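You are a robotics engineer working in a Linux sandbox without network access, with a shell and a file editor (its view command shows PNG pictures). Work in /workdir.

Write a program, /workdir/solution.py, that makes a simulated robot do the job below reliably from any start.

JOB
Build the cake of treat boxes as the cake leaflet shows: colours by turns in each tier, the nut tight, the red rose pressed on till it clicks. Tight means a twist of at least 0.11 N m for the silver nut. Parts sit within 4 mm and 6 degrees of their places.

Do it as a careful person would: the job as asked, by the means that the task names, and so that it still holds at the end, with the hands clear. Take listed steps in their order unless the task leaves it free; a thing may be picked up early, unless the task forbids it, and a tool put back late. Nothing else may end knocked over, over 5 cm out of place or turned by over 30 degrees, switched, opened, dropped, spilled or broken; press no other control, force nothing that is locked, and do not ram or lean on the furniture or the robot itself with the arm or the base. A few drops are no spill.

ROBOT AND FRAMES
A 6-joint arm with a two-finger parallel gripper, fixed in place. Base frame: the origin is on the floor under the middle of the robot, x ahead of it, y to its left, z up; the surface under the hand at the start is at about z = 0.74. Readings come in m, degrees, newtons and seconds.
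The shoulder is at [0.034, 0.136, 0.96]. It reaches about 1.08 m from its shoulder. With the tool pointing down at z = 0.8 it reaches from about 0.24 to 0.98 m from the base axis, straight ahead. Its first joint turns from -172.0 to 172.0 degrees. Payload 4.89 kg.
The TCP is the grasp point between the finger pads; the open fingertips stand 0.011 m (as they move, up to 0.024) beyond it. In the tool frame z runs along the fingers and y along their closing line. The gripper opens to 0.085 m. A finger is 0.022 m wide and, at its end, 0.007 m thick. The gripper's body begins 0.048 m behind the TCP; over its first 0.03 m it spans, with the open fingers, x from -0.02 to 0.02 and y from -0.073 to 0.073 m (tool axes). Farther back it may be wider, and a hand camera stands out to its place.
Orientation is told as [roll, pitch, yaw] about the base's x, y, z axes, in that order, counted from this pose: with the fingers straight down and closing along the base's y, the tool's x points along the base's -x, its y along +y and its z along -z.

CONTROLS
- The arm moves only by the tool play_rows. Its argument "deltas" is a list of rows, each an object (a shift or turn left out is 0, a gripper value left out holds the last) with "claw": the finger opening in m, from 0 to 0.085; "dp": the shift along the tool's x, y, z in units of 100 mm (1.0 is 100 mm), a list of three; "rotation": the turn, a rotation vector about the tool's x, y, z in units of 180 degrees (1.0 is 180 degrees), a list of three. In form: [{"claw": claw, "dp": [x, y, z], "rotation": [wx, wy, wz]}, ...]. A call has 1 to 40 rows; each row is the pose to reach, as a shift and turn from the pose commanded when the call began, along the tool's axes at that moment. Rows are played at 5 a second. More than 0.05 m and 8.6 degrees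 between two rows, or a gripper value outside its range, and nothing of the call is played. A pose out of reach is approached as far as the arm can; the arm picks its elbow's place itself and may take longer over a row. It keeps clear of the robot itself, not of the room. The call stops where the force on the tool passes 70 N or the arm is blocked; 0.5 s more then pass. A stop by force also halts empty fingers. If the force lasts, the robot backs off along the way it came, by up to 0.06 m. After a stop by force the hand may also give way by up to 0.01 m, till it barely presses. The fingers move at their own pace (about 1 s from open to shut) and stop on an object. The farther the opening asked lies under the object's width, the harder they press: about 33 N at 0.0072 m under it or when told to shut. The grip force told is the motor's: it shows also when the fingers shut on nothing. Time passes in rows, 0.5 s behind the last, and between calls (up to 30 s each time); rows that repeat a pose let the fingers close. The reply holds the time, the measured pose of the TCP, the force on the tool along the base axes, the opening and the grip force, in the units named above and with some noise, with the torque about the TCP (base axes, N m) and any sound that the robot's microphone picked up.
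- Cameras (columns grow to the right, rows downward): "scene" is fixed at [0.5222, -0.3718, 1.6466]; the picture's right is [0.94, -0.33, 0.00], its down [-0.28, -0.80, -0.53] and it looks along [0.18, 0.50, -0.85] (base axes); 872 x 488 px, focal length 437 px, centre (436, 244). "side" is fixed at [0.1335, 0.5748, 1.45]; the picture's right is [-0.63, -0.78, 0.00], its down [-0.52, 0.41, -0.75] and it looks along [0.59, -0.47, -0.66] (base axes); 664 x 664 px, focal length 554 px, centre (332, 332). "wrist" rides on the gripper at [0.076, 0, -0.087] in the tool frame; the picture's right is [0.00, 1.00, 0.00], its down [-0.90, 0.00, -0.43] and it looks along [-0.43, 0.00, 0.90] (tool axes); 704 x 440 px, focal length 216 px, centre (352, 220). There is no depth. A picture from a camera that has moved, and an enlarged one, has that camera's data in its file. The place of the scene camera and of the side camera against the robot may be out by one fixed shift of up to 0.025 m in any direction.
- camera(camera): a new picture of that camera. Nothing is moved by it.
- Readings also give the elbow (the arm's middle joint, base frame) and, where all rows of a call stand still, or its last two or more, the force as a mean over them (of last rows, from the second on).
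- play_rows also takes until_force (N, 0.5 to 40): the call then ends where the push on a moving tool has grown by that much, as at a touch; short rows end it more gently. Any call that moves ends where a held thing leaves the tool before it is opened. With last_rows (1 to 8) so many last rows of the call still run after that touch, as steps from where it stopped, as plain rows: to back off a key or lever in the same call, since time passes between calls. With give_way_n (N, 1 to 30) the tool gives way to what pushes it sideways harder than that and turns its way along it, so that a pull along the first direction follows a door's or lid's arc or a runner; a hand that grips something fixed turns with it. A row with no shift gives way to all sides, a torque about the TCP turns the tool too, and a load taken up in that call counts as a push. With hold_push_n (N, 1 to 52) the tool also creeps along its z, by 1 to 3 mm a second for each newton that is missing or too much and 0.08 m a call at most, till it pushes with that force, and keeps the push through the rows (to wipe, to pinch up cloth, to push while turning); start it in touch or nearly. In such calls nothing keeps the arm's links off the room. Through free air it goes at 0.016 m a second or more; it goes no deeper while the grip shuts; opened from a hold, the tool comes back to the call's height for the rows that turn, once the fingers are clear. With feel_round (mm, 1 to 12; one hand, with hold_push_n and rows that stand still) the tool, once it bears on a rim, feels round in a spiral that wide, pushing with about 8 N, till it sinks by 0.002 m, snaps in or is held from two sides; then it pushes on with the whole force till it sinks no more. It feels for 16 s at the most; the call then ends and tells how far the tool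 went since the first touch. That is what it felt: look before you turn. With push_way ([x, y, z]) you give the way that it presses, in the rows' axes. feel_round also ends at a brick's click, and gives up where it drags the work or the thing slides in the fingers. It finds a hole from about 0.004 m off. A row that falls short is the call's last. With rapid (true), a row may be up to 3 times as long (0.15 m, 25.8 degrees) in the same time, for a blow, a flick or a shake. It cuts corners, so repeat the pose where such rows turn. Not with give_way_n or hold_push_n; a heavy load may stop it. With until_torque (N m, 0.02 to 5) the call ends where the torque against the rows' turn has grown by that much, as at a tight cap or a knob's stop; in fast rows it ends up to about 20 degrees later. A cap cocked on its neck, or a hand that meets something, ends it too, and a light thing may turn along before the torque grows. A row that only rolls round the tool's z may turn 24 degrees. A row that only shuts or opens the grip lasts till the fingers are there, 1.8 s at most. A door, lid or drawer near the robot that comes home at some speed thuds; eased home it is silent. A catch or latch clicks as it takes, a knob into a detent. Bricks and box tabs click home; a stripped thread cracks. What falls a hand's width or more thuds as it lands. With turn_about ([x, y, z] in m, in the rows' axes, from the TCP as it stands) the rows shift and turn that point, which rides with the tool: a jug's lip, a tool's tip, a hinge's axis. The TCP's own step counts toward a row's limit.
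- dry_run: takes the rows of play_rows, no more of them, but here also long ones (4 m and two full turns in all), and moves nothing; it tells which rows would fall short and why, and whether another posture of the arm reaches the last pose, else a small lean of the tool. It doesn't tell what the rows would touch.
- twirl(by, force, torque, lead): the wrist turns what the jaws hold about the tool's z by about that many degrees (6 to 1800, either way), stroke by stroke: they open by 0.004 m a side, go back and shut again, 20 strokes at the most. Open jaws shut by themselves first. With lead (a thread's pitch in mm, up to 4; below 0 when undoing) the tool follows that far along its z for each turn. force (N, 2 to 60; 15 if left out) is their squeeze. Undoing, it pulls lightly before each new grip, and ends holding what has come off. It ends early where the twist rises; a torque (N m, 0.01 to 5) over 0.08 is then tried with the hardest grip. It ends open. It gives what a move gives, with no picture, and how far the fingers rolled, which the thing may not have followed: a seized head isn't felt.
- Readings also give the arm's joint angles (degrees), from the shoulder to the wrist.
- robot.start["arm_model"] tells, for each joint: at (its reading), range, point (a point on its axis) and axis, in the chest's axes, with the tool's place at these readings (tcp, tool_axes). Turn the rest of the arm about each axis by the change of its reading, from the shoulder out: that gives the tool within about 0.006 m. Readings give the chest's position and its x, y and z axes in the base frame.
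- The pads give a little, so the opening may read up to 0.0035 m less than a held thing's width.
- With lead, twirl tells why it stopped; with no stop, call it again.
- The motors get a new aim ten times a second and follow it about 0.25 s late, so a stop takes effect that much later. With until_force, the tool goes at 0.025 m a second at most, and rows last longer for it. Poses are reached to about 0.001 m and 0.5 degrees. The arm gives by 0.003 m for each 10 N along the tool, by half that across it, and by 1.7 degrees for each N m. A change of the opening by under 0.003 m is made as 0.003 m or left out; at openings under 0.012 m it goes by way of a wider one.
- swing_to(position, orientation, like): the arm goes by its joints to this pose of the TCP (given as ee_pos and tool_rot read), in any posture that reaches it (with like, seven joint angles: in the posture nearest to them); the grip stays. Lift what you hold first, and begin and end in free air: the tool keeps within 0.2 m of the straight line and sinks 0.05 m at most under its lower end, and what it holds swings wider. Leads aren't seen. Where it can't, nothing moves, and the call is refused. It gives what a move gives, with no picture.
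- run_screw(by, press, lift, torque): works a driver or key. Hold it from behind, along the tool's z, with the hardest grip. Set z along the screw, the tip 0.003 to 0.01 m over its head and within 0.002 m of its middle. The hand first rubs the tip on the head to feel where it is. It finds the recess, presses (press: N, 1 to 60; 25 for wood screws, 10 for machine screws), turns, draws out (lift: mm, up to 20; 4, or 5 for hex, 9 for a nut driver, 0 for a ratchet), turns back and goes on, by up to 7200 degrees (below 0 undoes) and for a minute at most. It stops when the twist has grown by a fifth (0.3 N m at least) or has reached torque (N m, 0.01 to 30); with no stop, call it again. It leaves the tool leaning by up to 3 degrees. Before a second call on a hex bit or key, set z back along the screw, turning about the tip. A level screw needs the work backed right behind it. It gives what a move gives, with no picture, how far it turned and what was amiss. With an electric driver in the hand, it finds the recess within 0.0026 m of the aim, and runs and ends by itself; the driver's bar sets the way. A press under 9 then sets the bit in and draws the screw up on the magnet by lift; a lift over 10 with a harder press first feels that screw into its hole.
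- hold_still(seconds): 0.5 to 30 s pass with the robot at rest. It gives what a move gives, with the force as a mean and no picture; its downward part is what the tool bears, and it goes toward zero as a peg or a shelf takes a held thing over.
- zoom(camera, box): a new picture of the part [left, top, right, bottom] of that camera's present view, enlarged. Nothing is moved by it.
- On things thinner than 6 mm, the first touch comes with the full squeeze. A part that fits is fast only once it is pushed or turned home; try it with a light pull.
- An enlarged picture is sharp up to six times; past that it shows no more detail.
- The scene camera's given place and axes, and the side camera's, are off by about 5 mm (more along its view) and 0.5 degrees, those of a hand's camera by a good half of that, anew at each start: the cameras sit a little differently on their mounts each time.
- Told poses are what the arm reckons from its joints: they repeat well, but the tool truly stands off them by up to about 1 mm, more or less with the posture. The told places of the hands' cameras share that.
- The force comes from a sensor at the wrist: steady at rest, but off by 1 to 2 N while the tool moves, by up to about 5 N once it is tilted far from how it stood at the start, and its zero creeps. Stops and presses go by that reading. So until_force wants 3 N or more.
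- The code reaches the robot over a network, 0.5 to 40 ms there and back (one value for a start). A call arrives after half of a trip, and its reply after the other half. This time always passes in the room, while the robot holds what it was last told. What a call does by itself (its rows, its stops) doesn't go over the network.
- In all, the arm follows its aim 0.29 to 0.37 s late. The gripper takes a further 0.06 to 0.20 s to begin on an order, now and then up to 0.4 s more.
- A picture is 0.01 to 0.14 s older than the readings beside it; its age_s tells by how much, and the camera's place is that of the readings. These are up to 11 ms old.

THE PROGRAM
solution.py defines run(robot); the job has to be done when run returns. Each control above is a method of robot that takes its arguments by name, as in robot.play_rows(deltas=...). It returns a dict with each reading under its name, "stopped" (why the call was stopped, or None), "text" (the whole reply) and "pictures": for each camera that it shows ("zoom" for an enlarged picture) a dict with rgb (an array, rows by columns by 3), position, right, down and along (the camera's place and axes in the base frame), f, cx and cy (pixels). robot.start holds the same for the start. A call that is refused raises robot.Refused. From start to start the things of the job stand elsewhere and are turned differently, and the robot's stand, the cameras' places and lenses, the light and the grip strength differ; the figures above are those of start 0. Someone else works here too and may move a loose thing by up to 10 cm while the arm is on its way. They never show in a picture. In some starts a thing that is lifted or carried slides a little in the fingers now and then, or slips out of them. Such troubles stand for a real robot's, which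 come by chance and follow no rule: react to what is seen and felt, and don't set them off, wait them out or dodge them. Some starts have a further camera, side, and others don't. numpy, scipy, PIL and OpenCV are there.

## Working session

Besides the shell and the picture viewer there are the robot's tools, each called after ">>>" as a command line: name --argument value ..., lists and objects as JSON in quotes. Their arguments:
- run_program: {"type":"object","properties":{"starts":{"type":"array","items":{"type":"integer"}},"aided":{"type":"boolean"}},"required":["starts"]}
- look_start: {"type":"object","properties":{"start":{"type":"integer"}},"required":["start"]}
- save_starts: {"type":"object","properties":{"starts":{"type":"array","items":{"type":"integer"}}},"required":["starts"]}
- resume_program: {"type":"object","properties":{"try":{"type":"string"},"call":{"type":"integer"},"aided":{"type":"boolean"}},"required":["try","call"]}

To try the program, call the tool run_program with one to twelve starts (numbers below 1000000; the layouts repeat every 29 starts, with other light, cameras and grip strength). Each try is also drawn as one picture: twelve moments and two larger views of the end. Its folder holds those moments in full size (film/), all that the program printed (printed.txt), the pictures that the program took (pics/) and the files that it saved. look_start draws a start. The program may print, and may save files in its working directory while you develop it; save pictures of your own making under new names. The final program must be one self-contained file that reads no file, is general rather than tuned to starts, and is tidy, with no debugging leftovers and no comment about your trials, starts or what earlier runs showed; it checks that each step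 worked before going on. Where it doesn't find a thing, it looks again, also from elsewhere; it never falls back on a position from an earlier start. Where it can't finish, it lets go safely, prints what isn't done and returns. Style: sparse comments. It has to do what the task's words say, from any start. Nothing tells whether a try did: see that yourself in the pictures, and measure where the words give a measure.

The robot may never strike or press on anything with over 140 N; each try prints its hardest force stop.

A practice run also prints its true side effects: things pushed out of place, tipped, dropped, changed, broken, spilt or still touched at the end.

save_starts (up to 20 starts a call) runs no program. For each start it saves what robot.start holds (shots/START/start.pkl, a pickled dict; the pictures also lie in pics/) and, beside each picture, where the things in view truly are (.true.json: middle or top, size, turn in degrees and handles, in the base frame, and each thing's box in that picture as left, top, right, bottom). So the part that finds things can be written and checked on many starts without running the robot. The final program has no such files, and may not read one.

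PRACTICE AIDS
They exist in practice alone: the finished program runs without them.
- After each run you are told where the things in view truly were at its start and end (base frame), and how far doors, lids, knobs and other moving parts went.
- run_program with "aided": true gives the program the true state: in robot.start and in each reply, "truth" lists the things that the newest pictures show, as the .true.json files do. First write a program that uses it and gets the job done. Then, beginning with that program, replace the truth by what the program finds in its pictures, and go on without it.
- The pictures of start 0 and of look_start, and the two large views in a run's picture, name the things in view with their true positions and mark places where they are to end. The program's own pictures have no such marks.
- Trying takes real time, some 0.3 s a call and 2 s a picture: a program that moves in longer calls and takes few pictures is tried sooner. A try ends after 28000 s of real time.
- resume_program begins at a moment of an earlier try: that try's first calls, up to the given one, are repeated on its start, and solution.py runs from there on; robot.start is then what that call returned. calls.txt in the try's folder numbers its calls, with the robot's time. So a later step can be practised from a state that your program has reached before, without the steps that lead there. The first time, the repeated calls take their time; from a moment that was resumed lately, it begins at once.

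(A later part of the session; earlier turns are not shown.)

```bash
cd /workdir && cat dev/p1_geom.py
```

```text
"""Builds the two-tier cake of treat boxes that the leaflet shows.

Parts are found and measured by fitting their edges to pictures of the hand camera.
Poses are 4 x 4 matrices in the base frame; lengths are in m, angles in radians.
"""
import collections
import contextlib
import copy
import functools
import itertools

import cv2
import numpy as np
from numpy.linalg import inv, norm
from scipy.spatial.transform import Rotation

MM = 0.001
DEG = np.pi / 180
X, Y, Z = np.eye(3)


# ---------------------------------------------------------------- poses

def rot(vector):
    return Rotation.from_rotvec(vector).as_matrix()


def rotvec(matrix):
    return Rotation.from_matrix(matrix).as_rotvec()


def frame(p=(0, 0, 0), R=np.eye(3)):
    T = np.eye(4)
    T[:3, :3], T[:3, 3] = R, p
    return T


def apply(T, points):
    return points @ T[:3, :3].T + T[:3, 3]


def shifted(T, by):
    return frame(T[:3, 3] + by, T[:3, :3])


def wrap(angle):
    return (angle + np.pi) % (2 * np.pi) - np.pi


def flat(angle):
    return np.array([np.cos(angle), np.sin(angle), 0.0])


def swing(axis):
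    """The smallest turn that takes the vertical to this axis, as a rotation vector."""
    across = np.array([-axis[1], axis[0], 0.0])
    if norm(across) < 1e-9:
        return np.pi * X * (axis[2] < 0)
    return across * np.arctan2(norm(across), axis[2]) / norm(across)


def tilt(T):
    return norm(swing(T[:3, 2]))


def yaw(T):
    level = rot(-swing(T[:3, 2])) @ T[:3, :3]
    return np.arctan2(level[1, 0], level[0, 0])


def apart(A, B):
    return norm(A[:2, 3] - B[:2, 3])


# ---------------------------------------------------------------- shapes

class Prism:
    """A convex prism along z, with sample points on the edges that show in a picture."""

    def __init__(self, outline, low, high, top=0.0, bottom=0.0, sides=0.0, rings=(), creases=True, hollow=None):
        self.hollow = hollow  # the radius and the floor's height of a dish
        side = np.roll(outline, -1, 0) - outline
        length = norm(side, axis=1)
        along = np.c_[side / length[:, None], np.zeros(len(side))]
        count = len(outline)
        self.normals = np.vstack([np.cross(along, Z), -Z, Z])
        self.offsets = np.r_[(self.normals[:count, :2] * outline).sum(1), -low, high]
        self.corners = np.vstack([np.c_[outline, np.full(count, z)] for z in (low, high)])
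        ends = np.r_[0, np.cumsum(length)]
        step = np.clip(ends[-1] / 70, 1.6 * MM, 4.5 * MM)
        rows = []  # point, tangent, the two faces, sharp, weight
        for s in np.arange(step / 2, ends[-1], step):
            k = np.searchsorted(ends, s) - 1
            at = outline[k] + along[k, :2] * (s - ends[k])
            rows += [[*at, low, *along[k], k, count, creases, bottom],
                     [*at, high, *along[k], k, count + 1, creases, top]]
        for k, z in itertools.product(range(count), np.arange(low + step / 2, high, step)):
            rows.append([*outline[k], z, *Z, k, (k - 1) % count, along[k] @ along[k - 1] < 0.9, sides])
        for radius, upper in rings:
            for a in np.linspace(0, 2 * np.pi, int(np.clip(radius / MM * 1.5, 24, 120)), endpoint=False):
                rows.append([*(radius * flat(a) + Z * (high if upper else low)), *flat(a + np.pi / 2),
                             count + upper, count + upper, 1, 1.0])
        self.samples = np.array([row for row in rows if row[9] > 0], float).reshape(-1, 10)

    def edges(self, eye):
        s = self.samples
        height = self.normals @ eye - self.offsets
        a, b = height[s[:, 6].astype(int)], height[s[:, 7].astype(int)]
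        return s[np.where(s[:, 8] > 0, np.maximum(a, b) > 0.07 * norm(eye), a * b < 0)]

    def hides(self, points, eye):
        start = points @ self.normals.T - self.offsets + 0.5 * MM
        rate = (eye - points) @ self.normals.T
        cross = -start / np.where(np.abs(rate) < 1e-12, 1e-12, rate)
        return np.where(rate < 0, cross, 0).max(1).clip(0) < np.where(rate >= 0, cross, 1).min(1).clip(None, 1)

    def distance(self, points):
        gap = (points @ self.normals.T - self.offsets).max(1)
        if self.hollow:
            radius, floor = self.hollow
            gap = np.maximum(gap, np.minimum(radius - norm(points[:, :2], axis=1), points[:, 2] - floor))
        return gap


def drum(radius, low, high, **drawn):
    angles = np.linspace(0, 2 * np.pi, 96 if radius > 0.03 else 40, endpoint=False)
    return Prism(radius * 1.0005 * np.c_[np.cos(angles), np.sin(angles)], low, high, **drawn)


def block(x, y, z):
    return Prism(np.array([[x[0], y[0]], [x[1], y[0]], [x[1], y[1]], [x[0], y[1]]]), *z)


class Kind:
    """A kind of part. Its origin is on its underside, below the place where it is gripped."""

    def __init__(self, name, solids, patches, width=0.0, grip=0.0, ledge=0.0, trim=(), count=1, orbit=None):
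        self.name, self.solids, self.trim, self.count = name, solids, list(trim), count
        self.width, self.grip = width, grip  # the width gripped and the fingertips' height
        self.ledge = ledge  # the fingers stay above this height
        self.orbit = orbit  # a box's origin is this far from the cake's axis; None for round parts
        self.patches = {colour: np.array(rows, float) for colour, rows in patches.items()}  # point, normal
        self.corners = np.vstack([solid.corners for solid in solids])
        self.surface = np.vstack([self.corners] + [solid.samples[:, :3] for solid in solids])[::2]
        self.height = self.corners[:, 2].max()
        self.middle = (self.corners.min(0) + self.corners.max(0)) / 2
        self.radius = norm(self.corners - self.middle, axis=1).max()
        self.over = frame(self.height * Z, rot(np.pi * X))  # turns the part upside down

    def edges(self, eye):
        """Points, tangents and weights of the edges seen from eye, in the part's frame."""
        found = []
        for piece in self.solids + self.trim:
            s = piece.edges(eye)
            for other in self.solids:
                if other is not piece and len(s):
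                    s = s[~other.hides(s[:, :3], eye)]
            found.append(s)
        s = np.vstack(found)
        return s[:, :3], s[:, 3:6], s[:, 9]

    def hides(self, points, eye):
        return np.any([solid.hides(points, eye) for solid in self.solids], 0)

    def colours(self, pose, eye):
        """For each colour, the points that should show it to this eye when the part is at this pose."""
        eye, seen = apply(inv(pose), eye), {}
        for colour, rows in self.patches.items():
            facing = ((eye - rows[:, :3]) * rows[:, 3:]).sum(1) > 0.35 * norm(eye)
            mirrors_mat = (colour == "steel") & (rows[:, 3:] @ pose[2, :3] < 0.45)
            points = rows[facing & ~mirrors_mat, :3]
            points = points[~self.hides(points, eye)]
            if len(points):
                seen[colour] = apply(pose, points)
        return seen

    def distance(self, points):
        return np.min([solid.distance(points) for solid in self.solids], 0)


def face_patch(radius, z, up=1, count=8):
    return [[*(radius * flat(a) + z * Z), *(up * Z)] for a in np.arange(count) * 2 * np.pi / count]


def wall_patch(radius, *heights):
    return [[*(radius * flat(a) + z * Z), *flat(a)] for a in np.arange(12) * np.pi / 6 for z in heights]


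def wedge(name, colour, bloom, slices, outer, high, orbit, handle):
    half = np.pi / slices

    def outline(inset):
        gap, radius, tip = 0.45 * MM + inset, outer - inset, 9.75 * MM + inset
        reach = half - np.arcsin(gap / radius)
        nose = tip * np.tan(half) - gap / np.cos(half)
        arc = [radius * flat(a)[:2] for a in np.linspace(-reach, reach, 15)]
        return np.array([[tip, -nose], *arc, [tip, nose]]) - [orbit, 0]

    body = Prism(outline(0.35 * MM), 0, high - 0.2 * MM, bottom=0.4, sides=0.4)
    lid = Prism(outline(0), high - 5 * MM, high, top=1.0)
    ribbon = Prism(outline(0.1 * MM), 0.3 * high, 0.3 * high + 6 * MM, top=0.3, bottom=0.3)
    ribbon.samples[:, 7] = ribbon.samples[:, 6]
    grid = np.array([[x, y, high - 2.5 * MM] for x in np.arange(-orbit, outer - orbit, outer / 14)
                     for y in np.arange(-5, 6) * outer / 14])
    grid = grid[(grid @ lid.normals[:-2].T - lid.offsets[:-2]).max(1) < -3 * MM]
    skin = [[x, y, high, *Z] for x, y, _ in grid if np.hypot(x, y) > handle + 3 * MM]
    skin += [[x, y, 0, *-Z] for x, y, _ in grid[::2]]
    for *at, _, face, _, _, _ in lid.samples[::4, [0, 1, 2, 6, 7, 8, 9]]:
        skin += [[*at, z * high, *lid.normals[int(face)]] for z in (0.15, 0.75)]
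    marks = face_patch(0.4 * handle, high + 15 * MM, count=5) + wall_patch(handle, high + 7 * MM)
    return Kind(name, [body, lid, drum(handle, high, high + 15 * MM)], {colour: skin, bloom: marks},
                2 * handle, high + 2 * MM, high, [ribbon], slices // 2, orbit)


FLOOR, RIM, ROD_TOP, SMALL_FLOOR = 26 * MM, 32 * MM, 144 * MM, 3 * MM

STAND = Kind("large plate", [drum(88.05 * MM, 22.5 * MM, RIM, top=1.0, bottom=0.3, rings=[(83.95 * MM, True)],
                                  hollow=(83.95 * MM, FLOOR)),
                             drum(3 * MM, FLOOR, ROD_TOP, sides=2.0), drum(60 * MM, 0, 22.5 * MM)],
             {"white": face_patch(70 * MM, RIM, count=16) + face_patch(40 * MM, RIM)})
OUTLINE = Kind("large plate", [drum(88.2 * MM, 22.5 * MM, RIM, top=1.0, bottom=1.0, creases=False)], {})
COLUMN = Kind("column", [drum(9 * MM, 0, 43 * MM, top=1.0, bottom=0.5, sides=0.7,
                              rings=[(3.5 * MM, True), (3.5 * MM, False)])],
              {"white": face_patch(6.2 * MM, 43 * MM) + face_patch(6.2 * MM, 0, -1)
               + wall_patch(9 * MM, 6 * MM, 16 * MM, 27 * MM, 37 * MM)}, 18 * MM, 27 * MM)
PLATE = Kind("small plate", [drum(56 * MM, 0, 9 * MM, top=1.0, bottom=0.3, rings=[(53.5 * MM, True)],
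                                  hollow=(53.5 * MM, SMALL_FLOOR)),
                             drum(9 * MM, 9 * MM, 50 * MM, top=0.7, sides=0.3, rings=[(3.5 * MM, True)])],
             {"white": face_patch(42 * MM, 9 * MM, count=12) + face_patch(42 * MM, 0, -1, 12)
              + face_patch(6.2 * MM, 50 * MM)}, 18 * MM, 30 * MM, 9 * MM)
COLLAR = Kind("collar", [drum(7.2 * MM, 0, 2.4 * MM, bottom=1.0, sides=1.0)], {})
NUT = Kind("silver nut", [drum(11.8 * MM, 2.4 * MM, 12 * MM, top=1.0, bottom=0.4, sides=0.3, rings=[(3.4 * MM, True)]),
                          drum(7.2 * MM, 0, 2.4 * MM, bottom=0.7, sides=0.5, rings=[(3.4 * MM, False)])],
           {"steel": face_patch(7.5 * MM, 12 * MM) + face_patch(9.5 * MM, 2.4 * MM, -1)
            + wall_patch(11.8 * MM, 5 * MM, 9.5 * MM)}, 23.6 * MM, 2 * MM)
ROSE = Kind("red rose", [drum(14 * MM, 0, 11 * MM, top=1.0, bottom=1.0, sides=1.0),
                         drum(14.2 * MM, 11 * MM, 28 * MM, top=0.15, sides=0.15)],
            {"red": face_patch(5 * MM, 28 * MM) + face_patch(10 * MM, 28 * MM)
             + wall_patch(14.2 * MM, 15 * MM, 21 * MM),
             "leaf": wall_patch(14 * MM, 3 * MM, 6 * MM) + face_patch(9 * MM, 0, -1)}, 30.4 * MM, 3 * MM)
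PINK = wedge("large pink box", "pink", "red", 8, 82.3 * MM, 40 * MM, 68 * MM, 9 * MM)
BLUE = wedge("large blue box", "blue", "ivory", 8, 82.3 * MM, 40 * MM, 68 * MM, 9 * MM)
GREEN = wedge("small green box", "green", "coral", 6, 51.8 * MM, 30 * MM, 39 * MM, 8 * MM)
CREAM = wedge("small cream box", "cream", "navy", 6, 51.8 * MM, 30 * MM, 39 * MM, 8 * MM)

# Ranges of log(red / green) and log(blue / green), counted from the mat's colour.
COLOURS = {"mat": (-0.08, 0.05, -0.05, 0.07), "green": (-0.08, 0.09, -0.07, 0.05), "blue": (0.05, 0.22, 0.25, 0.55),
           "pink": (0.28, 0.75, 0.12, 0.28), "cream": (0.18, 0.33, -0.08, 0.06), "white": (0.1, 0.3, 0.02, 0.17),
           "ivory": (0.15, 0.45, -0.2, 0.17), "steel": (0.09, 0.4, -0.06, 0.18), "red": (0.8, 3.0, 0.0, 0.7),
           "coral": (0.5, 1.5, 0.05, 0.5), "navy": (-0.05, 0.45, 0.33, 1.5), "leaf": (-0.8, 0.0, -0.35, 0.02)}


class Thing:
    def __init__(self, kind, pose, score=1.0):
        self.kind, self.pose, self.score = kind, pose, score

    @property
    def middle(self):
        return apply(self.pose, self.kind.middle)

    @property
    def corners(self):
        return apply(self.pose, self.kind.corners)

    def distance(self, points):
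        return self.kind.distance(apply(inv(self.pose), points))
```

```bash
cd /workdir && cat dev/p2_vis.py
```

```text
# ---------------------------------------------------------------- seeing

MOUNT = frame([76.3 * MM, 0.15 * MM, -86.8 * MM], rot(90 * DEG * Z) @ rot(-25.5 * DEG * X))  # camera in the tool frame
CELL = 1 * MM  # a pixel of a plan
BINS = 8  # edge directions in a plan
DARK = 8  # added to a pixel's values before their logarithm is taken
BURNT = np.log(250 + DARK)


def fingertip(opening):
    """How far the fingertips stand beyond the TCP."""
    return np.interp(opening, [0, 0.018, 0.03, 0.05, 0.07, 0.085], [0.024, 0.0243, 0.0235, 0.0212, 0.0163, 0.0111])


def hand_boxes(opening):
    """The fingers and the palm as ranges of x, y and z in the tool frame."""
    tip, y = fingertip(opening), opening / 2
    finger = [((-0.011, 0.011), (y, y + 0.007), (tip - 0.038, tip)),
              ((-0.011, 0.011), (y + 0.005, y + 0.014), (tip - 0.04, tip - 0.013)),
              ((-0.018, 0.018), (y, y + 0.03), (-0.08, tip - 0.04))]
    palm = ((-0.02, 0.02), (-0.07, 0.07), (-0.08, -0.045))
    return finger + [(x, (-far, -near), z) for x, (near, far), z in finger] + [palm]


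@functools.cache
def hand_points(millimetres):
    """Points on the surface of the hand and its camera at this opening."""
    body, camera = ((-0.04, 0.04), (-0.04, 0.04), (-0.29, -0.078)), ((0.04, 0.095), (-0.025, 0.025), (-0.125, -0.072))
    points = []
    for box in np.array(hand_boxes(millimetres * MM) + [body, camera]):
        step = 4 * MM if box[2, 1] > 0 else 10 * MM
        cloud = np.array(list(itertools.product(*[np.linspace(a, b, 2 + int((b - a) / step)) for a, b in box])))
        points.append(cloud[((cloud == box[:, 0]) | (cloud == box[:, 1])).any(1)])
    return np.vstack(points)


def chroma(logs):
    return logs[..., [0, 2]] - logs[..., 1:2]


def likeness(colour, logs, mat):
    """How well these pixels suit a colour, from 0 to 1, in a camera that shows the mat with this chroma."""
    low, high = np.array(COLOURS[colour], np.float32).reshape(2, 2).T + mat
    tints = chroma(logs)
    more = np.float32(-0.15 if colour == "mat" else 0.15) * (logs > BURNT)  # burnt out, a pixel suits any pale part
    off = np.maximum(np.maximum(low - tints - more[..., [0, 2]], tints - more[..., 1:2] - high), 0)
    return np.exp(-0.5 * (off ** 2).sum(-1) / 0.035 ** 2)


def sample(image, uv):
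    uv = uv.astype(np.float32)
    return cv2.remap(image, uv[..., 0], uv[..., 1], cv2.INTER_LINEAR)


class Lens:
    """What is known of the hand camera."""

    def __init__(self):
        self.mount = MOUNT  # where the pictures' data put it in the tool frame
        self.error = np.eye(4)  # how it truly stands off MOUNT
        self.mat = np.zeros(2, np.float32)  # the chroma with which it shows the mat


class View:
    """A picture of the hand camera."""

    def __init__(self, picture, opening, lens):
        self.lens, self.f = lens, picture["f"]
        self.centre = np.array([picture["cx"], picture["cy"]]) - 0.5
        axes = np.array([picture["right"], picture["down"], picture["along"]]).T
        self.tool = frame(picture["position"], rot(rotvec(axes))) @ inv(lens.mount)
        self.logs = np.log(cv2.GaussianBlur(np.asarray(picture["rgb"], np.float32), (0, 0), 0.8) + DARK)
        self.clear = np.zeros(self.logs.shape[:2], np.float32)
        self.clear[4:-4, 4:-4] = 1
        for box in hand_boxes(opening):
            corners = apply(self.tool, np.array(list(itertools.product(*box))))
            hull = cv2.convexHull(self.project(corners).clip(-9999, 9999).astype(np.int32))
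            cv2.fillConvexPoly(self.clear, hull, 0)
            cv2.polylines(self.clear, [hull], True, 0, 1 + int(self.f / 60))

    @property
    def camera(self):
        return self.tool @ self.lens.error @ MOUNT

    @property
    def eye(self):
        return self.camera[:3, 3]

    def pixels(self, points):
        return points[..., :2] / np.maximum(points[..., 2:], 1e-3) * self.f + self.centre

    def project(self, points):
        return self.pixels(apply(inv(self.camera), points))

    def on_level(self, uv, z):
        rays = np.c_[(uv - self.centre) / self.f, np.ones(len(uv))] @ self.camera[:3, :3].T
        return self.eye + rays * (z - self.eye[2]) / np.minimum(rays[:, 2:], -0.05)

    def shows(self, points, others=()):
        shown = sample(self.clear, self.project(points)[None])[0] > 0.99
        for other in others:
            back = inv(other.pose)
            shown &= ~other.kind.hides(apply(back, points), apply(back, self.eye))
        return shown

    def masked(self):
        """The same view, showing only where the mat is."""
        other = copy.copy(self)
        mat = likeness("mat", cv2.GaussianBlur(self.logs, (0, 0), 1), self.lens.mat)
        other.logs = np.dstack([4.8 - np.clip(2 * mat - 0.5, 0, 1)] * 3)
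        return other

    def crossings(self, uv, normals, reach):
        """The picture's edges along these normals: offsets in pixels and strengths from 0 to 1."""
        steps = np.arange(-reach - 2, reach + 3)
        line = uv[:, None] + normals[:, None] * steps[:, None]
        tangents = (normals[:, ::-1] * [1, -1])[:, None]
        profile = sum(sample(self.logs, line + k * tangents) for k in (-1.5, 0, 1.5)) / 3
        # Halfway between the logarithm and plain brightness, so that blur shifts an edge little.
        slope = norm(profile[:, 2:] - profile[:, :-2], axis=2) * np.exp(0.7 * (profile[:, 1:-1].mean(2) - 4.8))
        before, peak, after = slope[:, :-2], slope[:, 1:-1], slope[:, 2:]
        is_peak = (peak >= before) & (peak > after) & (sample(self.clear, line[:, 2:-2]) > 0.99)
        offsets = steps[2:-2] + is_peak * 0.5 * (before - after) / np.minimum(before - 2 * peak + after, -1e-9)
        return offsets, is_peak * peak ** 2 / (peak ** 2 + 0.07 ** 2)


def seen_edges(kind, pose, view, others=()):
    """The part's edges that a view shows, with their pixels and normals."""
    points, tangents, weights = kind.edges(apply(inv(pose), view.eye))
    if len(points):
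        shown = view.shows(apply(pose, points), others)
        points, tangents, weights = points[shown], tangents[shown], weights[shown]
    uv = view.project(apply(pose, points))
    run = view.project(apply(pose, points + 1e-4 * tangents)) - uv
    return points, weights, uv, run[:, ::-1] * [1, -1] / (norm(run, axis=1, keepdims=True) + 1e-12)


def solve(kind, views, state, spread, reach, others=()):
    """Fits the numbers x for which state(x), a part's pose and the camera's error, lays its edges on the pictures'.

    spread is the doubt in each number beforehand, reach how far off an edge may lie.
    """
    x = np.zeros(len(spread))
    for blur in (reach, max(reach / 3, 0.5 * MM), 0.4 * MM):
        pose, error = state(x)
        nudged = [state(x + 1e-5 * e) for e in np.eye(len(x))]
        rows = []
        for view in views:
            view.lens.error = error
            points, weights, uv, normals = seen_edges(kind, pose, view, others)
            if len(points) < 8:
                continue
            pixel = norm(apply(pose, kind.middle) - view.eye) / view.f
            moved = np.array([view.pixels(apply(inv(view.tool @ e @ MOUNT) @ T, points)) for T, e in nudged])
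            slopes = ((moved - uv) * normals).sum(2).T * pixel / 1e-5
            offsets, strengths = view.crossings(uv, normals, int(np.ceil(2.2 * blur / pixel)) + 2)
            trust = weights / max(weights.sum(), 40) / (0.06 * MM + 0.1 * pixel) ** 2
            rows.append((slopes, offsets * pixel, strengths, trust, pixel))
        change = np.zeros(len(x))
        for width in blur * 0.8 ** np.arange(6):
            lhs, rhs = np.diag(spread ** -2.0), -x / spread ** 2
            for slopes, offsets, strengths, trust, pixel in rows:
                misses = offsets - (slopes @ change)[:, None]
                near = strengths * np.exp(-0.5 * (misses / max(width, 0.8 * pixel)) ** 2)
                total = near.sum(1) + 1e-9
                weighted = slopes.T * trust * total / (total + 0.2)
                lhs, rhs = lhs + weighted @ slopes, rhs + weighted @ ((near * offsets).sum(1) / total)
            change = np.linalg.solve(lhs, rhs)
        x = x + change
    pose, error = state(x)
    for view in views:
        view.lens.error = error
    return pose


def fit(kind, pose, views, shift=3 * MM, rise=2 * MM, lean=5 * DEG, spin=10 * DEG, reach=2 * MM, others=()):
    """The pose near this one that suits the views best."""
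    middle = apply(pose, kind.middle)
    error = views[0].lens.error

    def state(x):
        return frame(middle + x[:3], rot(x[3:])) @ shifted(pose, -middle), error

    return solve(kind, views, state, np.array([shift, shift, rise, lean, lean, spin]), reach, others)


def agreement(kind, pose, views, others=()):
    """How far the views bear out the part's edges and its colours at this pose, each from 0 to 1."""
    edges, weight, colours = 0.0, 0.0, {}
    for view in views:
        points, weights, uv, normals = seen_edges(kind, pose, view, others)
        if len(points) < 8:
            continue
        pixel = norm(apply(pose, kind.middle) - view.eye) / view.f
        slack = max(0.9, (0.8 if kind is ROSE else 0.45) * MM / pixel)
        offsets, strengths = view.crossings(uv, normals, int(2 * slack) + 2)
        edges += weights @ (np.sqrt(strengths) * np.exp(-0.5 * (offsets / slack) ** 4)).max(1)
        weight += weights.sum()
        for colour, spots in kind.colours(pose, view.eye).items():
            suits = likeness(colour, sample(view.logs, view.project(spots)[None])[0], view.lens.mat)
            colours.setdefault(colour, []).extend(suits[view.shows(spots, others)])
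    means = [np.mean(values) for values in colours.values() if len(values)]
    suits = np.prod(np.add(means, 0.02)) ** (1 / len(means)) if means else 0.8 * (kind is NUT)
    return edges / max(weight, 15), suits


class Plan:
    """A view redrawn as seen from straight above, for trying many poses at once."""

    def __init__(self, view, low, high, level):
        self.view, self.low, self.level = view, np.asarray(low), level
        x, y = np.meshgrid(*[np.arange(a, b, CELL) for a, b in zip(low, high)], indexing="ij")
        uv = view.project(np.dstack([x, y, np.full_like(x, level)]))
        shrink = CELL * view.f / norm(np.r_[np.add(low, high) / 2, level] - view.eye)
        self.logs = logs = sample(cv2.GaussianBlur(view.logs, (0, 0), max(0.3, 0.45 * shrink)), uv)
        self.clear = cv2.erode((sample(view.clear, uv) > 0.99).astype(np.float32), np.ones((3, 3)), borderValue=0)
        bright = cv2.GaussianBlur(logs[..., 1], (0, 0), 1.5)
        paler = np.clip((bright - cv2.morphologyEx(bright, cv2.MORPH_OPEN, np.ones((55, 55)))) / 0.12 - 1, 0, 1)
        self.maps = {"green": likeness("green", logs, view.lens.mat) * paler * self.clear}
        dx, dy = np.gradient(logs, axis=(0, 1))
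        slopes = [norm(dx * np.cos(a) + dy * np.sin(a), axis=2) for a in np.arange(BINS) * np.pi / BINS]
        edges = []
        for k in range(BINS):
            clean = np.maximum(slopes[k] - 1.2 * slopes[k - BINS // 2], 0).astype(np.float32)
            edges.append(cv2.GaussianBlur(clean ** 2 / (clean ** 2 + 0.04 ** 2) * self.clear, (0, 0), 0.9))
        self.edges = np.array(edges)

    def colour(self, name):
        if name not in self.maps:
            self.maps[name] = likeness(name, self.logs, self.view.lens.mat) * self.clear
        return self.maps[name]

    def discount(self, things):
        """Blanks the colours that these known parts account for."""
        for thing in things:
            for name, solid in itertools.product(thing.kind.patches, thing.kind.solids):
                index = self.index(np.zeros((1, 2)), apply(thing.pose, solid.corners))[0]
                outline = cv2.convexHull(np.c_[np.divmod(index, self.clear.shape[1])[::-1]].astype(np.int32))
                cv2.fillConvexPoly(self.colour(name), outline, 0)

    def index(self, places, points):
        """The flat pixel indices of these points when they are shifted to each of the places."""
        eye = self.view.eye
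        scale = ((eye[2] - self.level) / (eye[2] - points[:, 2]) / CELL).astype(np.float32)
        rest = ((eye[:2] - self.low) / CELL + points[:, :2] * scale[:, None] + 0.5).astype(np.float32)
        places = (places - eye[:2]).astype(np.float32)
        i, j = [(places[:, k, None] * scale + rest[:, k]).astype(np.int32).clip(0, size - 1)
                for k, size in enumerate(self.clear.shape)]
        return i * self.clear.shape[1] + j

    def propose(self, kind, places, rests, most):
        """The likeliest poses of a part with its middle over one of the places, lying as one of rests does."""
        level = (apply(rests[0], kind.middle)[2] + apply(rests[0], kind.corners)[:, 2].max()) / 2
        for name, size in zip(kind.colours(rests[0], 100 * Z), (1, int(2 * kind.radius / CELL))):
            near = cv2.dilate(cv2.blur(self.colour(name), (7, 7)), np.ones((size + 12, size + 12)))
            places = places[near.ravel()[self.index(places, level * Z[None])[:, 0]] > 0.3]
        if not len(places):
            return []
        rests = [shifted(rest, -apply(rest, kind.middle) * [1, 1, 0]) for rest in rests]
        scores = np.zeros((len(rests), len(places)), np.float32)
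        for score, rest in zip(scores, rests):
            suits = [self.colour(name).ravel()[self.index(places, spots)].mean(1) + 0.02
                     for name, spots in kind.colours(rest, 100 * Z).items()]
            suits = np.prod(suits, 0) ** (1 / max(len(suits), 1)) * np.ones(len(places))
            hopeful = suits > 0.35
            points, tangents, weights = kind.edges(apply(inv(rest), 100 * Z))
            run = tangents @ rest[:3, :3].T
            bins = np.round((np.arctan2(run[:, 1], run[:, 0]) + np.pi / 2) / np.pi * BINS).astype(int) % BINS
            found = self.edges.ravel()[self.index(places[hopeful], apply(rest, points)) + bins * self.clear.size]
            score[hopeful] = suits[hopeful] * (found @ weights) / weights.sum()
        proposals = []
        while len(proposals) < most and scores.max() > 0.12:
            k, n = np.unravel_index(scores.argmax(), scores.shape)
            proposals.append(Thing(kind, shifted(rests[k], [*places[n], 0]), scores[k, n]))
            scores[:, norm(places - places[n], axis=1) < 0.012 + 0.3 * kind.radius] = 0
        return proposals


def grid(low, high, step=2 * MM):
    return np.dstack(np.meshgrid(*[np.arange(a, b, step) for a, b in zip(low, high)])).reshape(-1, 2)


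def resting(kind, level, tipped, step=None):
    """The poses of a part that is tipped so and rests on this level, at every turn about the vertical."""
    step = step or (7.5 * DEG if kind.orbit or tipped[2, 2] ** 2 < 0.99 else 2 * np.pi)
    at = (level - (kind.corners @ tipped[2]).min()) * Z
    return [frame(at, rot(a * Z) @ tipped) for a in np.arange(0, 2 * np.pi - step / 2, step)]


def usual_rests(kind, level):
    """A part's poses standing and lying, in groups."""
    if kind.orbit:
        sides = [rot(swing(-normal)).T for normal in (*kind.solids[0].normals[[0, -4]], X)]
    else:
        sides = [rot(90 * DEG * Y)] * (kind in (COLUMN, ROSE))
    return [resting(kind, level, tipped) for tipped in [np.eye(3), *sides]]


def odd_rests(kind, level):
    """A part's poses at every tilt, in groups."""
    groups = []
    for lean in np.arange(0, 91 if kind in (COLUMN, NUT) else 181, 22.5 if kind.orbit else 15) * DEG:
        count = max(1, round(14 * np.sin(lean))) if kind.orbit else 1
        groups += [resting(kind, level, rot(lean * flat(2 * np.pi * k / count)))[::2] for k in range(count)]
    return groups


def overlap(thing, others):
    """Whether the part would fill room that one of the others takes up."""
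    inner = [0.4 * solid.corners.mean(0) + 0.6 * solid.corners[::5] for solid in thing.kind.solids]
    inner = apply(thing.pose, np.vstack(inner))
    return any(other.distance(inner).min() < 0 for other in others if apart(other.pose, thing.pose) < 0.16)


def exposure(thing, views, others):
    """The share of the part that the others leave uncovered in the view that shows it best."""
    points = apply(thing.pose, thing.kind.surface[::4])
    return max(view.shows(points, others).mean() for view in views)


def surest_first(things):
    return sorted(things, key=lambda thing: -thing.score)


def search(kind, plans, places, groups, known, most, views=None, guesses=()):
    """The parts of this kind that the plans show over these places, the surest first."""
    views = views or [plan.view for plan in plans]
    proposals = [thing for plan in plans for rests in groups for thing in plan.propose(kind, places, rests, most)]
    proposals = (thing.pose for thing in surest_first(proposals) if not overlap(thing, known))
    candidates = []
    for pose in [*guesses, *itertools.islice(proposals, 60)]:
        others = [other for other in known if apart(other.pose, pose) < 0.2]
        for lean, rise, reach in ((0.01, 0.3, 1.5), (12, 5, 4), (12, 5, 2)):
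            pose = fit(kind, pose, views, rise=rise * MM, lean=lean * DEG, reach=reach * MM, others=others)
            thing = Thing(kind, pose, np.prod(agreement(kind, pose, views, others)) - 0.2 * lean * DEG)
            thing.score *= min(1, exposure(thing, views, others) / 0.6)
            candidates.append(thing)
            if thing.score > 0.9:
                break
    found = []
    for thing in surest_first(candidates):
        if not overlap(thing, known + found):
            found.append(thing)
    return found


def collar_side(pose, views):
    """The nut's pose, turned over if the views show its collar on the other side."""
    other = fit(NUT, pose @ NUT.over @ frame(-COLLAR.height * Z), views, 1 * MM, 1 * MM, 2 * DEG, reach=1 * MM)
    upturned, upright = sorted((pose, other), key=lambda T: T[2, 2])
    above, below = [agreement(COLLAR, T, views)[0] for T in (upturned, upright)]
    note("collar %.2f %.2f" % (above, below))
    return upturned if above > max(below, 0.38) else upright


def calibrate(pose, views, rise):
    """Finds the camera's error on its mount, and the large plate's pose, from views of the plate from several sides."""
    spread = np.array([5 * MM, 5 * MM, rise] + [5 * MM] * 3 + [0.3 * DEG] * 3)
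    for kind, seen, reach in ((OUTLINE, [view.masked() for view in views], 8 * MM), (STAND, views, 1 * MM)):
        camera = views[0].lens.error @ MOUNT
        pose = solve(kind, seen, lambda x: (shifted(pose, x[:3]), camera @ frame(x[3:6], rot(x[6:])) @ inv(MOUNT)),
                     spread, reach)
    return pose
```

```bash
cd /workdir && cat dev/p3_arm.py; cat dev/off79.py; cat dev/t_79.py; cat dev/fliptest.py; cat dev/mk.sh
```

```text
# ---------------------------------------------------------------- moving

DOWN = np.diag([-1.0, 1.0, -1.0])


def hand(heading=0.0, lean=0.0):
    """The tool's axes with the camera looking toward heading and the fingers leaning that way."""
    return rot(heading * Z) @ rot(-lean * Y) @ DOWN


def heading_of(T):
    return yaw(frame(R=T[:3, :3] @ DOWN))


class Trouble(Exception):
    """A step did not go as planned."""


class Arm:
    def __init__(self, robot):
        self.robot, self.lens = robot, Lens()
        self.biases = [np.zeros(6)]  # the hand camera's account of the tool's pose less the readings'
        self.read(robot.start)
        model = robot.start["arm_model"]
        joints = np.array(model["point"]) + robot.start["chest position"]
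        across = np.array(model["axis"][1])
        links = np.diff(joints[[1, 3, 4]], axis=0)
        self.base = np.r_[joints[0, :2], joints[1, 2]]
        self.span = norm(links - np.outer(links @ across, across), axis=1).sum()
        self.offset = (joints[5] - self.base) @ across
        self.wrist = norm(np.cross(joints[6] - joints[5], self.pose[:3, 2]))
        self.length = (self.pose[:3, 3] - joints[5]) @ self.pose[:3, 2]

    def read(self, reply):
        turned = Rotation.from_euler("xyz", reply["tool_rot"], degrees=True)
        self.told = frame(reply["ee_pos"], turned.as_matrix() @ DOWN)
        bias = np.median(self.biases[-15:], 0)
        self.pose = frame(self.told[:3, 3] + bias[:3], rot(bias[3:]) @ self.told[:3, :3])
        self.opening = reply["width"]
        self.twist = reply["moment"][2]
        self.heard = str(reply.get("heard", ""))
        return reply.get("stopped")

    def bearing(self, T):
        """The first joint's angle at this pose of the tool."""
        to = T[:3, 3] - self.length * T[:3, 2] - self.base
        return np.arctan2(to[1], to[0]) - np.arcsin(np.clip(self.offset / max(norm(to[:2]), 1e-6), -1, 1))

    def reaches(self, T, spare=0.012, roll=158 * DEG):
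        """Whether the arm gets there elbow up, within the wrist's range and with the wrist well above the table."""
        across = flat(self.bearing(T) + np.pi / 2)
        axis = np.cross(across, T[:3, 2])
        if norm(axis) < 0.35:
            return False
        axis /= norm(axis)
        joint = T[:3, 3] - self.length * T[:3, 2] + self.wrist * axis
        to = joint - self.base
        within = 0.22 < norm(to - (to @ across) * across) < self.span - spare
        return within and axis @ T[:3, 0] >= np.cos(roll) and joint[2] > 0.87

    def angles(self, T):
        """The tool's lean as a rotation vector, and its heading within the wrist's range."""
        bearing = self.bearing(T)
        return swing(-T[:3, 2]), bearing + wrap(heading_of(T) - bearing)

    def path(self, goals, step, start=None):
        poses = [self.pose if start is None else start]
        for goal in goals:
            start = poses[-1]
            (lean0, heading0), (lean1, heading1) = self.angles(start), self.angles(goal)
            tipping, turning = norm(lean1 - lean0), abs(heading1 - heading0)
            turn = np.hypot(tipping, turning) + 0.5 * min(tipping, turning)
            count = int(np.ceil(max(norm(goal[:3, 3] - start[:3, 3]) / step, turn / (7.5 * DEG), 1)))
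            for t in np.arange(1, count + 1) / count:
                R = rot(lean0 + t * (lean1 - lean0)) @ hand(heading0 + t * (heading1 - heading0))
                poses.append(frame(start[:3, 3] + t * (goal[:3, 3] - start[:3, 3]), R))
        return poses[1:]

    def play(self, poses, claw=None, **options):
        """Plays the poses in as many calls as they need; tells why the arm stopped, if it did."""
        while poses:
            rows = []
            for relative in inv(self.pose) @ np.array(poses[:40]):
                turn = rotvec(relative[:3, :3]) / np.pi
                if norm(turn) > 0.94:
                    break
                rows.append({"dp": (relative[:3, 3] * 10).tolist(), "rotation": turn.tolist()})
            if claw is not None:
                rows[0]["claw"] = float(claw)
            stopped = self.read(self.robot.play_rows(deltas=rows, **options))
            if stopped:
                return stopped
            poses, claw = poses[len(rows):], None

    def go(self, *goals, claw=None, step=0.04):
        """Moves through free air by way of the goals."""
        stopped = self.play(self.path(goals + goals[-1:], step), claw)
        if stopped:
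            raise Trouble(f"the arm was stopped: {stopped}")

    def feel(self, *goals, step=4 * MM, force=4):
        """Moves slowly by way of the goals; tells whether it got there without touching anything."""
        return not self.play(self.path(goals, step), until_force=force)

    def grip(self, opening):
        self.read(self.robot.play_rows(deltas=[{"claw": float(opening)}]))

    def look(self, points=None, margin=6 * MM):
        """A picture of the hand camera, enlarged to frame these points if there are any."""
        if points is None:
            picture = self.robot.camera(camera="wrist")["pictures"]["wrist"]
        else:
            whole = self.robot.start["pictures"]["wrist"]
            extent = np.array(whole["rgb"].shape[1::-1], float)
            at = apply(inv(self.pose @ self.lens.error @ MOUNT), np.atleast_2d(points))
            scale = whole["f"] / np.maximum(at[:, 2:], 0.03)
            low = ((at[:, :2] - margin) * scale + extent / 2).min(0).clip(0, extent)
            high = ((at[:, :2] + margin) * scale + extent / 2).max(0).clip(0, extent)
            half = extent / 2 * np.clip(((high - low) / extent).max(), 1 / 6, 1)
            centre = np.clip((low + high) / 2, half, extent - half)
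            box = [int(v) for v in np.r_[centre - half, centre + half]]
            picture = self.robot.zoom(camera="wrist", box=box)["pictures"]["zoom"]
        view = View(picture, self.opening, self.lens)
        self.biases.append(np.r_[view.tool[:3, 3] - self.told[:3, 3], rotvec(view.tool[:3, :3] @ self.told[:3, :3].T)])
        self.pose = view.tool
        return view

    def find_mount(self, views):
        """Tells the camera's place on the tool from the readings' bias, by the latest views from several sides."""
        biases, axes = np.array(self.biases[-len(views):]), np.array([view.tool[:3, :3] for view in views])
        shift = np.linalg.lstsq(np.vstack([np.c_[R, X, Y] for R in axes]), biases[:, :3].ravel(), rcond=None)[0][:3]
        note("mount", shift / MM)
        biases[:, :3] -= axes @ shift
        self.biases, self.pose = list(biases), self.pose @ frame(-shift)
        self.lens.mount = frame(shift) @ self.lens.mount
        for view in views:
            view.tool = view.tool @ frame(-shift)

    def vantage(self, point, distance, heading=0.0, lean=0.0, ahead=0.0):
        """A pose whose camera sees the point from this distance, that angle ahead of the tool's axis."""
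        outward = flat(self.bearing(frame(point, DOWN)) + np.pi / 2)
        for extra, turn in itertools.product(np.arange(0, 50, 5) * DEG, (0, 25 * DEG, -25 * DEG)):
            R = rot(-extra * outward) @ hand(heading + turn, lean)
            T = frame(point - R @ (MOUNT[:3, 3] + distance * np.array([-np.sin(ahead), 0, np.cos(ahead)])), R)
            if self.reaches(T, 0.02):
                return T
        raise Trouble("a place to look from is out of reach")
exec(open('/workdir/dev/off.py').read())
def picmap(run):
    fs=[f for f in sorted(glob.glob(f'/workdir/runs/{run}/pics/*.png')) if not f.split('/')[-1].startswith('000') and ('zoom' in f or 'wrist' in f)]
    pc=[int(l.split()[0]) for l in open(f'/workdir/runs/{run}/calls.txt') if l.split()[3] in('zoom','camera')]
    return dict(zip(pc,fs))
def ready(run,shot,upto=UPPER_TIER):
    f=f'/tmp/B_{run}.pkl'
    r=R(); r.start=pickle.load(open(f'/workdir/shots/{shot}/start.pkl','rb')); B=Baker(r); lens=B.arm.lens
    P=picmap(run); d=f'/workdir/runs/{run}'
    v,p=getview(P[2],lens); lens.mat=mat_colour(v)
    low, high = np.array([0.3, -0.5]), np.array([1.05, 0.6])
    st=Plan(v,low,high,0.75+RIM).propose(OUTLINE, grid(low, high, 3 * MM), [frame(0.75 * Z)], 1)[0].pose
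    vs=[getview(P[c],lens)[0] for c in range(4,19,2)]
    st=calibrate(st,vs,5*MM); st[2,3]=0.7497; st=calibrate(st,vs,0.1*MM)
    B.bench=b=Bench(st,vs[:6])
    for pl in [COLUMN_PLACE,*LOWER_TIER,PLATE_PLACE,*UPPER_TIER]: b.built[pl]=Thing(pl.kind,b.pose(pl))
    return B,P
exec(open('/workdir/dev/off79.py').read())
B,P=ready('046_start79',21); b=B.bench; lens=B.arm.lens
print(b.stand,b.low,b.high)
V=lambda c,o=0.0356:getview(P[c],lens,o)[0]
vs=[V(c,0.085) for c in range(466,477,2)]
import time; t=time.time(); b.take_stock(vs,dropped=True); print(time.time()-t,b.loose,b.doubtful)
b.loose=[t for t in b.loose if t.kind is not NUT]
v=V(411); c=v.on_level(np.array([[352,220.]]),b.level+0.012)[0]; print(c)
nut=Thing(NUT,frame(c,rot(90*DEG*Y))@frame(-NUT.middle)); b.loose.append(nut)
print(B.spot(nut,[v],0.03)); print(B.spot(nut,[v,V(413)],0.02,True)); print(nut,nut.pose[:3,2])
print(B.choose_grasp(nut,b.pose(NUT_PLACE)))
for v in vs: print(agreement(NUT,nut.pose,[v]))
pickle.dump(nut.pose,open('/tmp/nut79.pkl','wb'))


# ---- development only: turns the nut and the rose upside down, then has the program right them
def _build(s):
    s.survey()
    bench = s.bench
    for kind, place in ((NUT, NUT_PLACE), (ROSE, ROSE_PLACE)):
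        thing = [t for t in bench.loose if t.kind is kind][0]
        def cg(thing, goal):
            thing.pose = thing.pose @ kind.over
            G, d = Baker.choose_grasp(s, thing, goal)
            thing.pose = thing.pose @ kind.over
            return (None if G is None else kind.over @ G), d
        try:
            for _ in range(4):
                thing = [t for t in bench.loose if t.kind is kind][0]
                if thing.pose[2, 2] < -0.9: break
                s.choose_grasp = cg
                s.pick(thing, bench.pose(place))
                if s.held:
                    s.held.pose = s.held.pose @ kind.over
                    s.inspect = lambda: None
                    s.set_aside()
                    del s.inspect
                    bench.loose[-1].pose = bench.loose[-1].pose @ kind.over
        except (Trouble, IndexError) as e:
            note("SETUP FAILED", e)
        s.__dict__.pop("choose_grasp", None); s.__dict__.pop("inspect", None)
        note("FLIPPED", [t for t in bench.loose if t.kind is kind])
        bench.loose = []
        bench.take_stock(s.view_mat(bench.stand.pose))
        note("SEEN", [t for t in bench.loose if t.kind is kind], bench.doubtful)
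        def step():
            s.fetch(kind, bench.pose(place))
            note("FETCHED", Thing(kind, s.arm.pose @ s.held.pose))
            s.set_aside()
        s.insist(step)
Baker.build = _build
cd /workdir && cat dev/p1_geom.py dev/p2_vis.py dev/p3_arm.py dev/p4_bench.py dev/p5_build.py $1 dev/hook.py > solution.py && python3 -c "import solution"
```

View /workdir/runs/048_start79/scene_now.png

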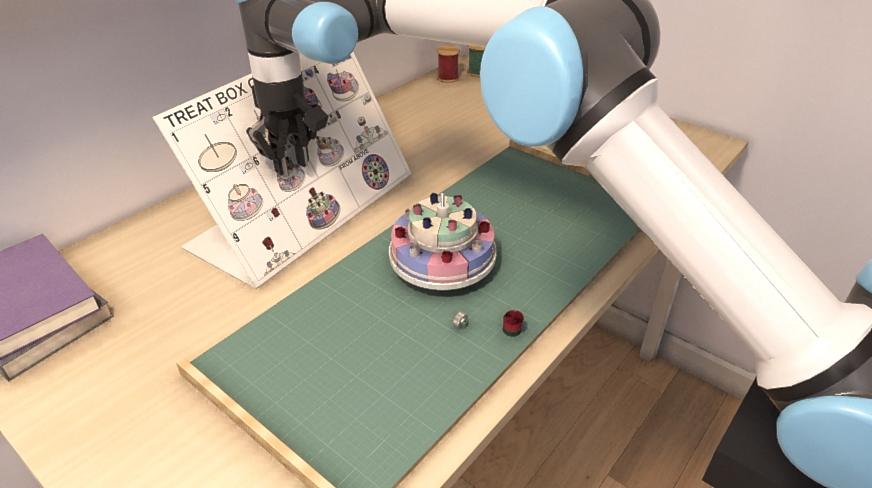

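View /workdir/runs/048_start79/wrist_now.png

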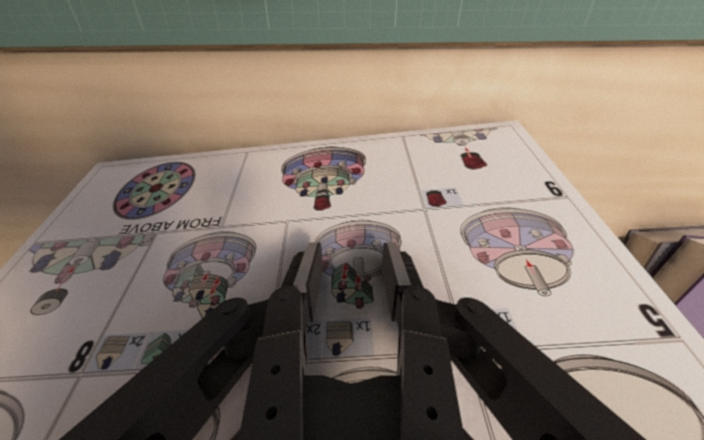

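```bash
cd /workdir && cat dev/off.py dev/hook.py dev/final.py; ls runs/048_start79 runs/047_start79; cat runs/046_start79/printed.txt
```

```text
exec(open('/workdir/dev/lib.py').read())
Thing.__repr__ = lambda t: "<%s %s yaw %.0f tilt %.0f s %.2f>" % (t.kind.name, (t.pose[:3, 3] / MM).round(1), yaw(t.pose) / DEG, tilt(t.pose) / DEG, t.score)
def note(*a): print(*a)
def snap(*a): pass
def getview(f,lens,opening=0.085):
    p=json.load(open(f[:-3]+'json')); p['rgb']=cv2.imread(f)[...,::-1]; return View(p,opening,lens),p
class R: pass
def setup(d, shot):
    r=R(); r.start=pickle.load(open(f'/workdir/shots/{shot}/start.pkl','rb'))
    B=Baker(r); lens=B.arm.lens
    v,p=getview(d+'/pics/002_wrist.png',lens); lens.mat=mat_colour(v)
    low, high = np.array([0.3, -0.5]), np.array([1.05, 0.6])
    st=Plan(v,low,high,0.75+RIM).propose(OUTLINE, grid(low, high, 3 * MM), [frame(0.75 * Z)], 1)[0].pose
    vs=[getview(f,lens)[0] for f in sorted(glob.glob(d+'/pics/*zoom.png'))[:8]]
    st=calibrate(st,vs,5*MM); st[2,3]=0.7495; st=calibrate(st,vs,0.1*MM)
    B.bench=Bench(st,vs[:6]); B.bench.take_stock(vs[:6])
    return B


import pickle as _pickle, time as _time, traceback as _tb
np.set_printoptions(precision=2, suppress=True, linewidth=200)
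Thing.__repr__ = lambda t: "<%s %s yaw %.0f tilt %.0f s %.2f>" % (t.kind.name, (t.pose[:3, 3] / MM).round(1), yaw(t.pose) / DEG, tilt(t.pose) / DEG, t.score)
_snaps = []
_spy = None
def note(*a):
    print("[%d %.0fs]" % (len(_spy._log) - 1, _spy._clock), *a)
def snap(view, things):
    _snaps.append((_spy._last_pic, view.lens.error.copy(), [(t.kind.name, t.pose.copy()) for t in things]))
Arm.force = property(lambda s: np.array([r for n, k, r in _spy._log if "contact_force" in r][-1]["contact_force"]))
class _Spy:
    def __init__(s, robot):
        s._r = robot; s.start = robot.start; s.Refused = robot.Refused; s._log = [("start", {}, s._pack(robot.start))]; s._clock = 0; s._last_pic = 0
    def _pack(s, r):
        r = dict(r)
        if "pictures" in r:
            r["pictures"] = {k: {a: (cv2.imencode(".png", b)[1] if a == "rgb" else b) for a, b in v.items()} for k, v in r["pictures"].items() if k in ("wrist", "zoom")}
        return r
    def __getattr__(s, name):
        fn = getattr(s._r, name)
        def call(**kw):
            r = fn(**kw); s._log.append((name, kw, s._pack(r))); s._clock = r.get("clock", s._clock)
            if r.get("pictures"): s._last_pic = len(s._log) - 1
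            if r.get("stopped") and "as much as was asked" not in r["stopped"]: note("STOPPED", name, r["stopped"], r.get("ee_pos"), r.get("width"))
            if r.get("heard"): note("SOUND", r["heard"])
            return r
        return call
_run = run
def run(robot):
    global _spy
    import sys; sys.stdout = open("out.txt", "w", buffering=1)
    _spy = _Spy(robot); t = _time.process_time()
    try:
        _run(_spy)
    except BaseException:
        print(_tb.format_exc())
    finally:
        note("end, cpu %.0f" % (_time.process_time() - t))
        _pickle.dump(_spy._log, open("log.pkl", "wb")); _pickle.dump(_snaps, open("snaps.pkl", "wb"))
import re,sys
src=''.join(open(f'/workdir/dev/{p}.py').read() for p in ('p1_geom','p2_vis','p3_arm','p4_bench','p5_build'))
out=''.join(l for l in src.splitlines(True) if not re.match(r'\s*(note|snap)\(',l))
compile(out,'solution','exec')
open(sys.argv[1] if len(sys.argv)>1 else '/workdir/solution.py','w').write(out)
runs/047_start79:
calls.txt
film
film.png
log.pkl
out.txt
pics
printed.txt
snaps.pkl
solution.py

runs/048_start79:
calls.txt
film
film.png
pics
printed.txt
scene_now.png
side_now.png
solution.py
wrist_now.png
Trying again: the large pink box does not sit in its place.
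Trying again: the arm was stopped: stopped in row 11: the held thing left the tool; the commanded pose is now the measured one.
Trying again: no silver nut could be found and picked up.
Trying again: the arm was stopped: stopped in row 23: the force on the tool passed its limit at 70 N (the readings are from after the stop); the commanded pose is now the measured one.
Trying again: no silver nut could be found and picked up.
Not done: the nut, tightening the nut, the rose.
```

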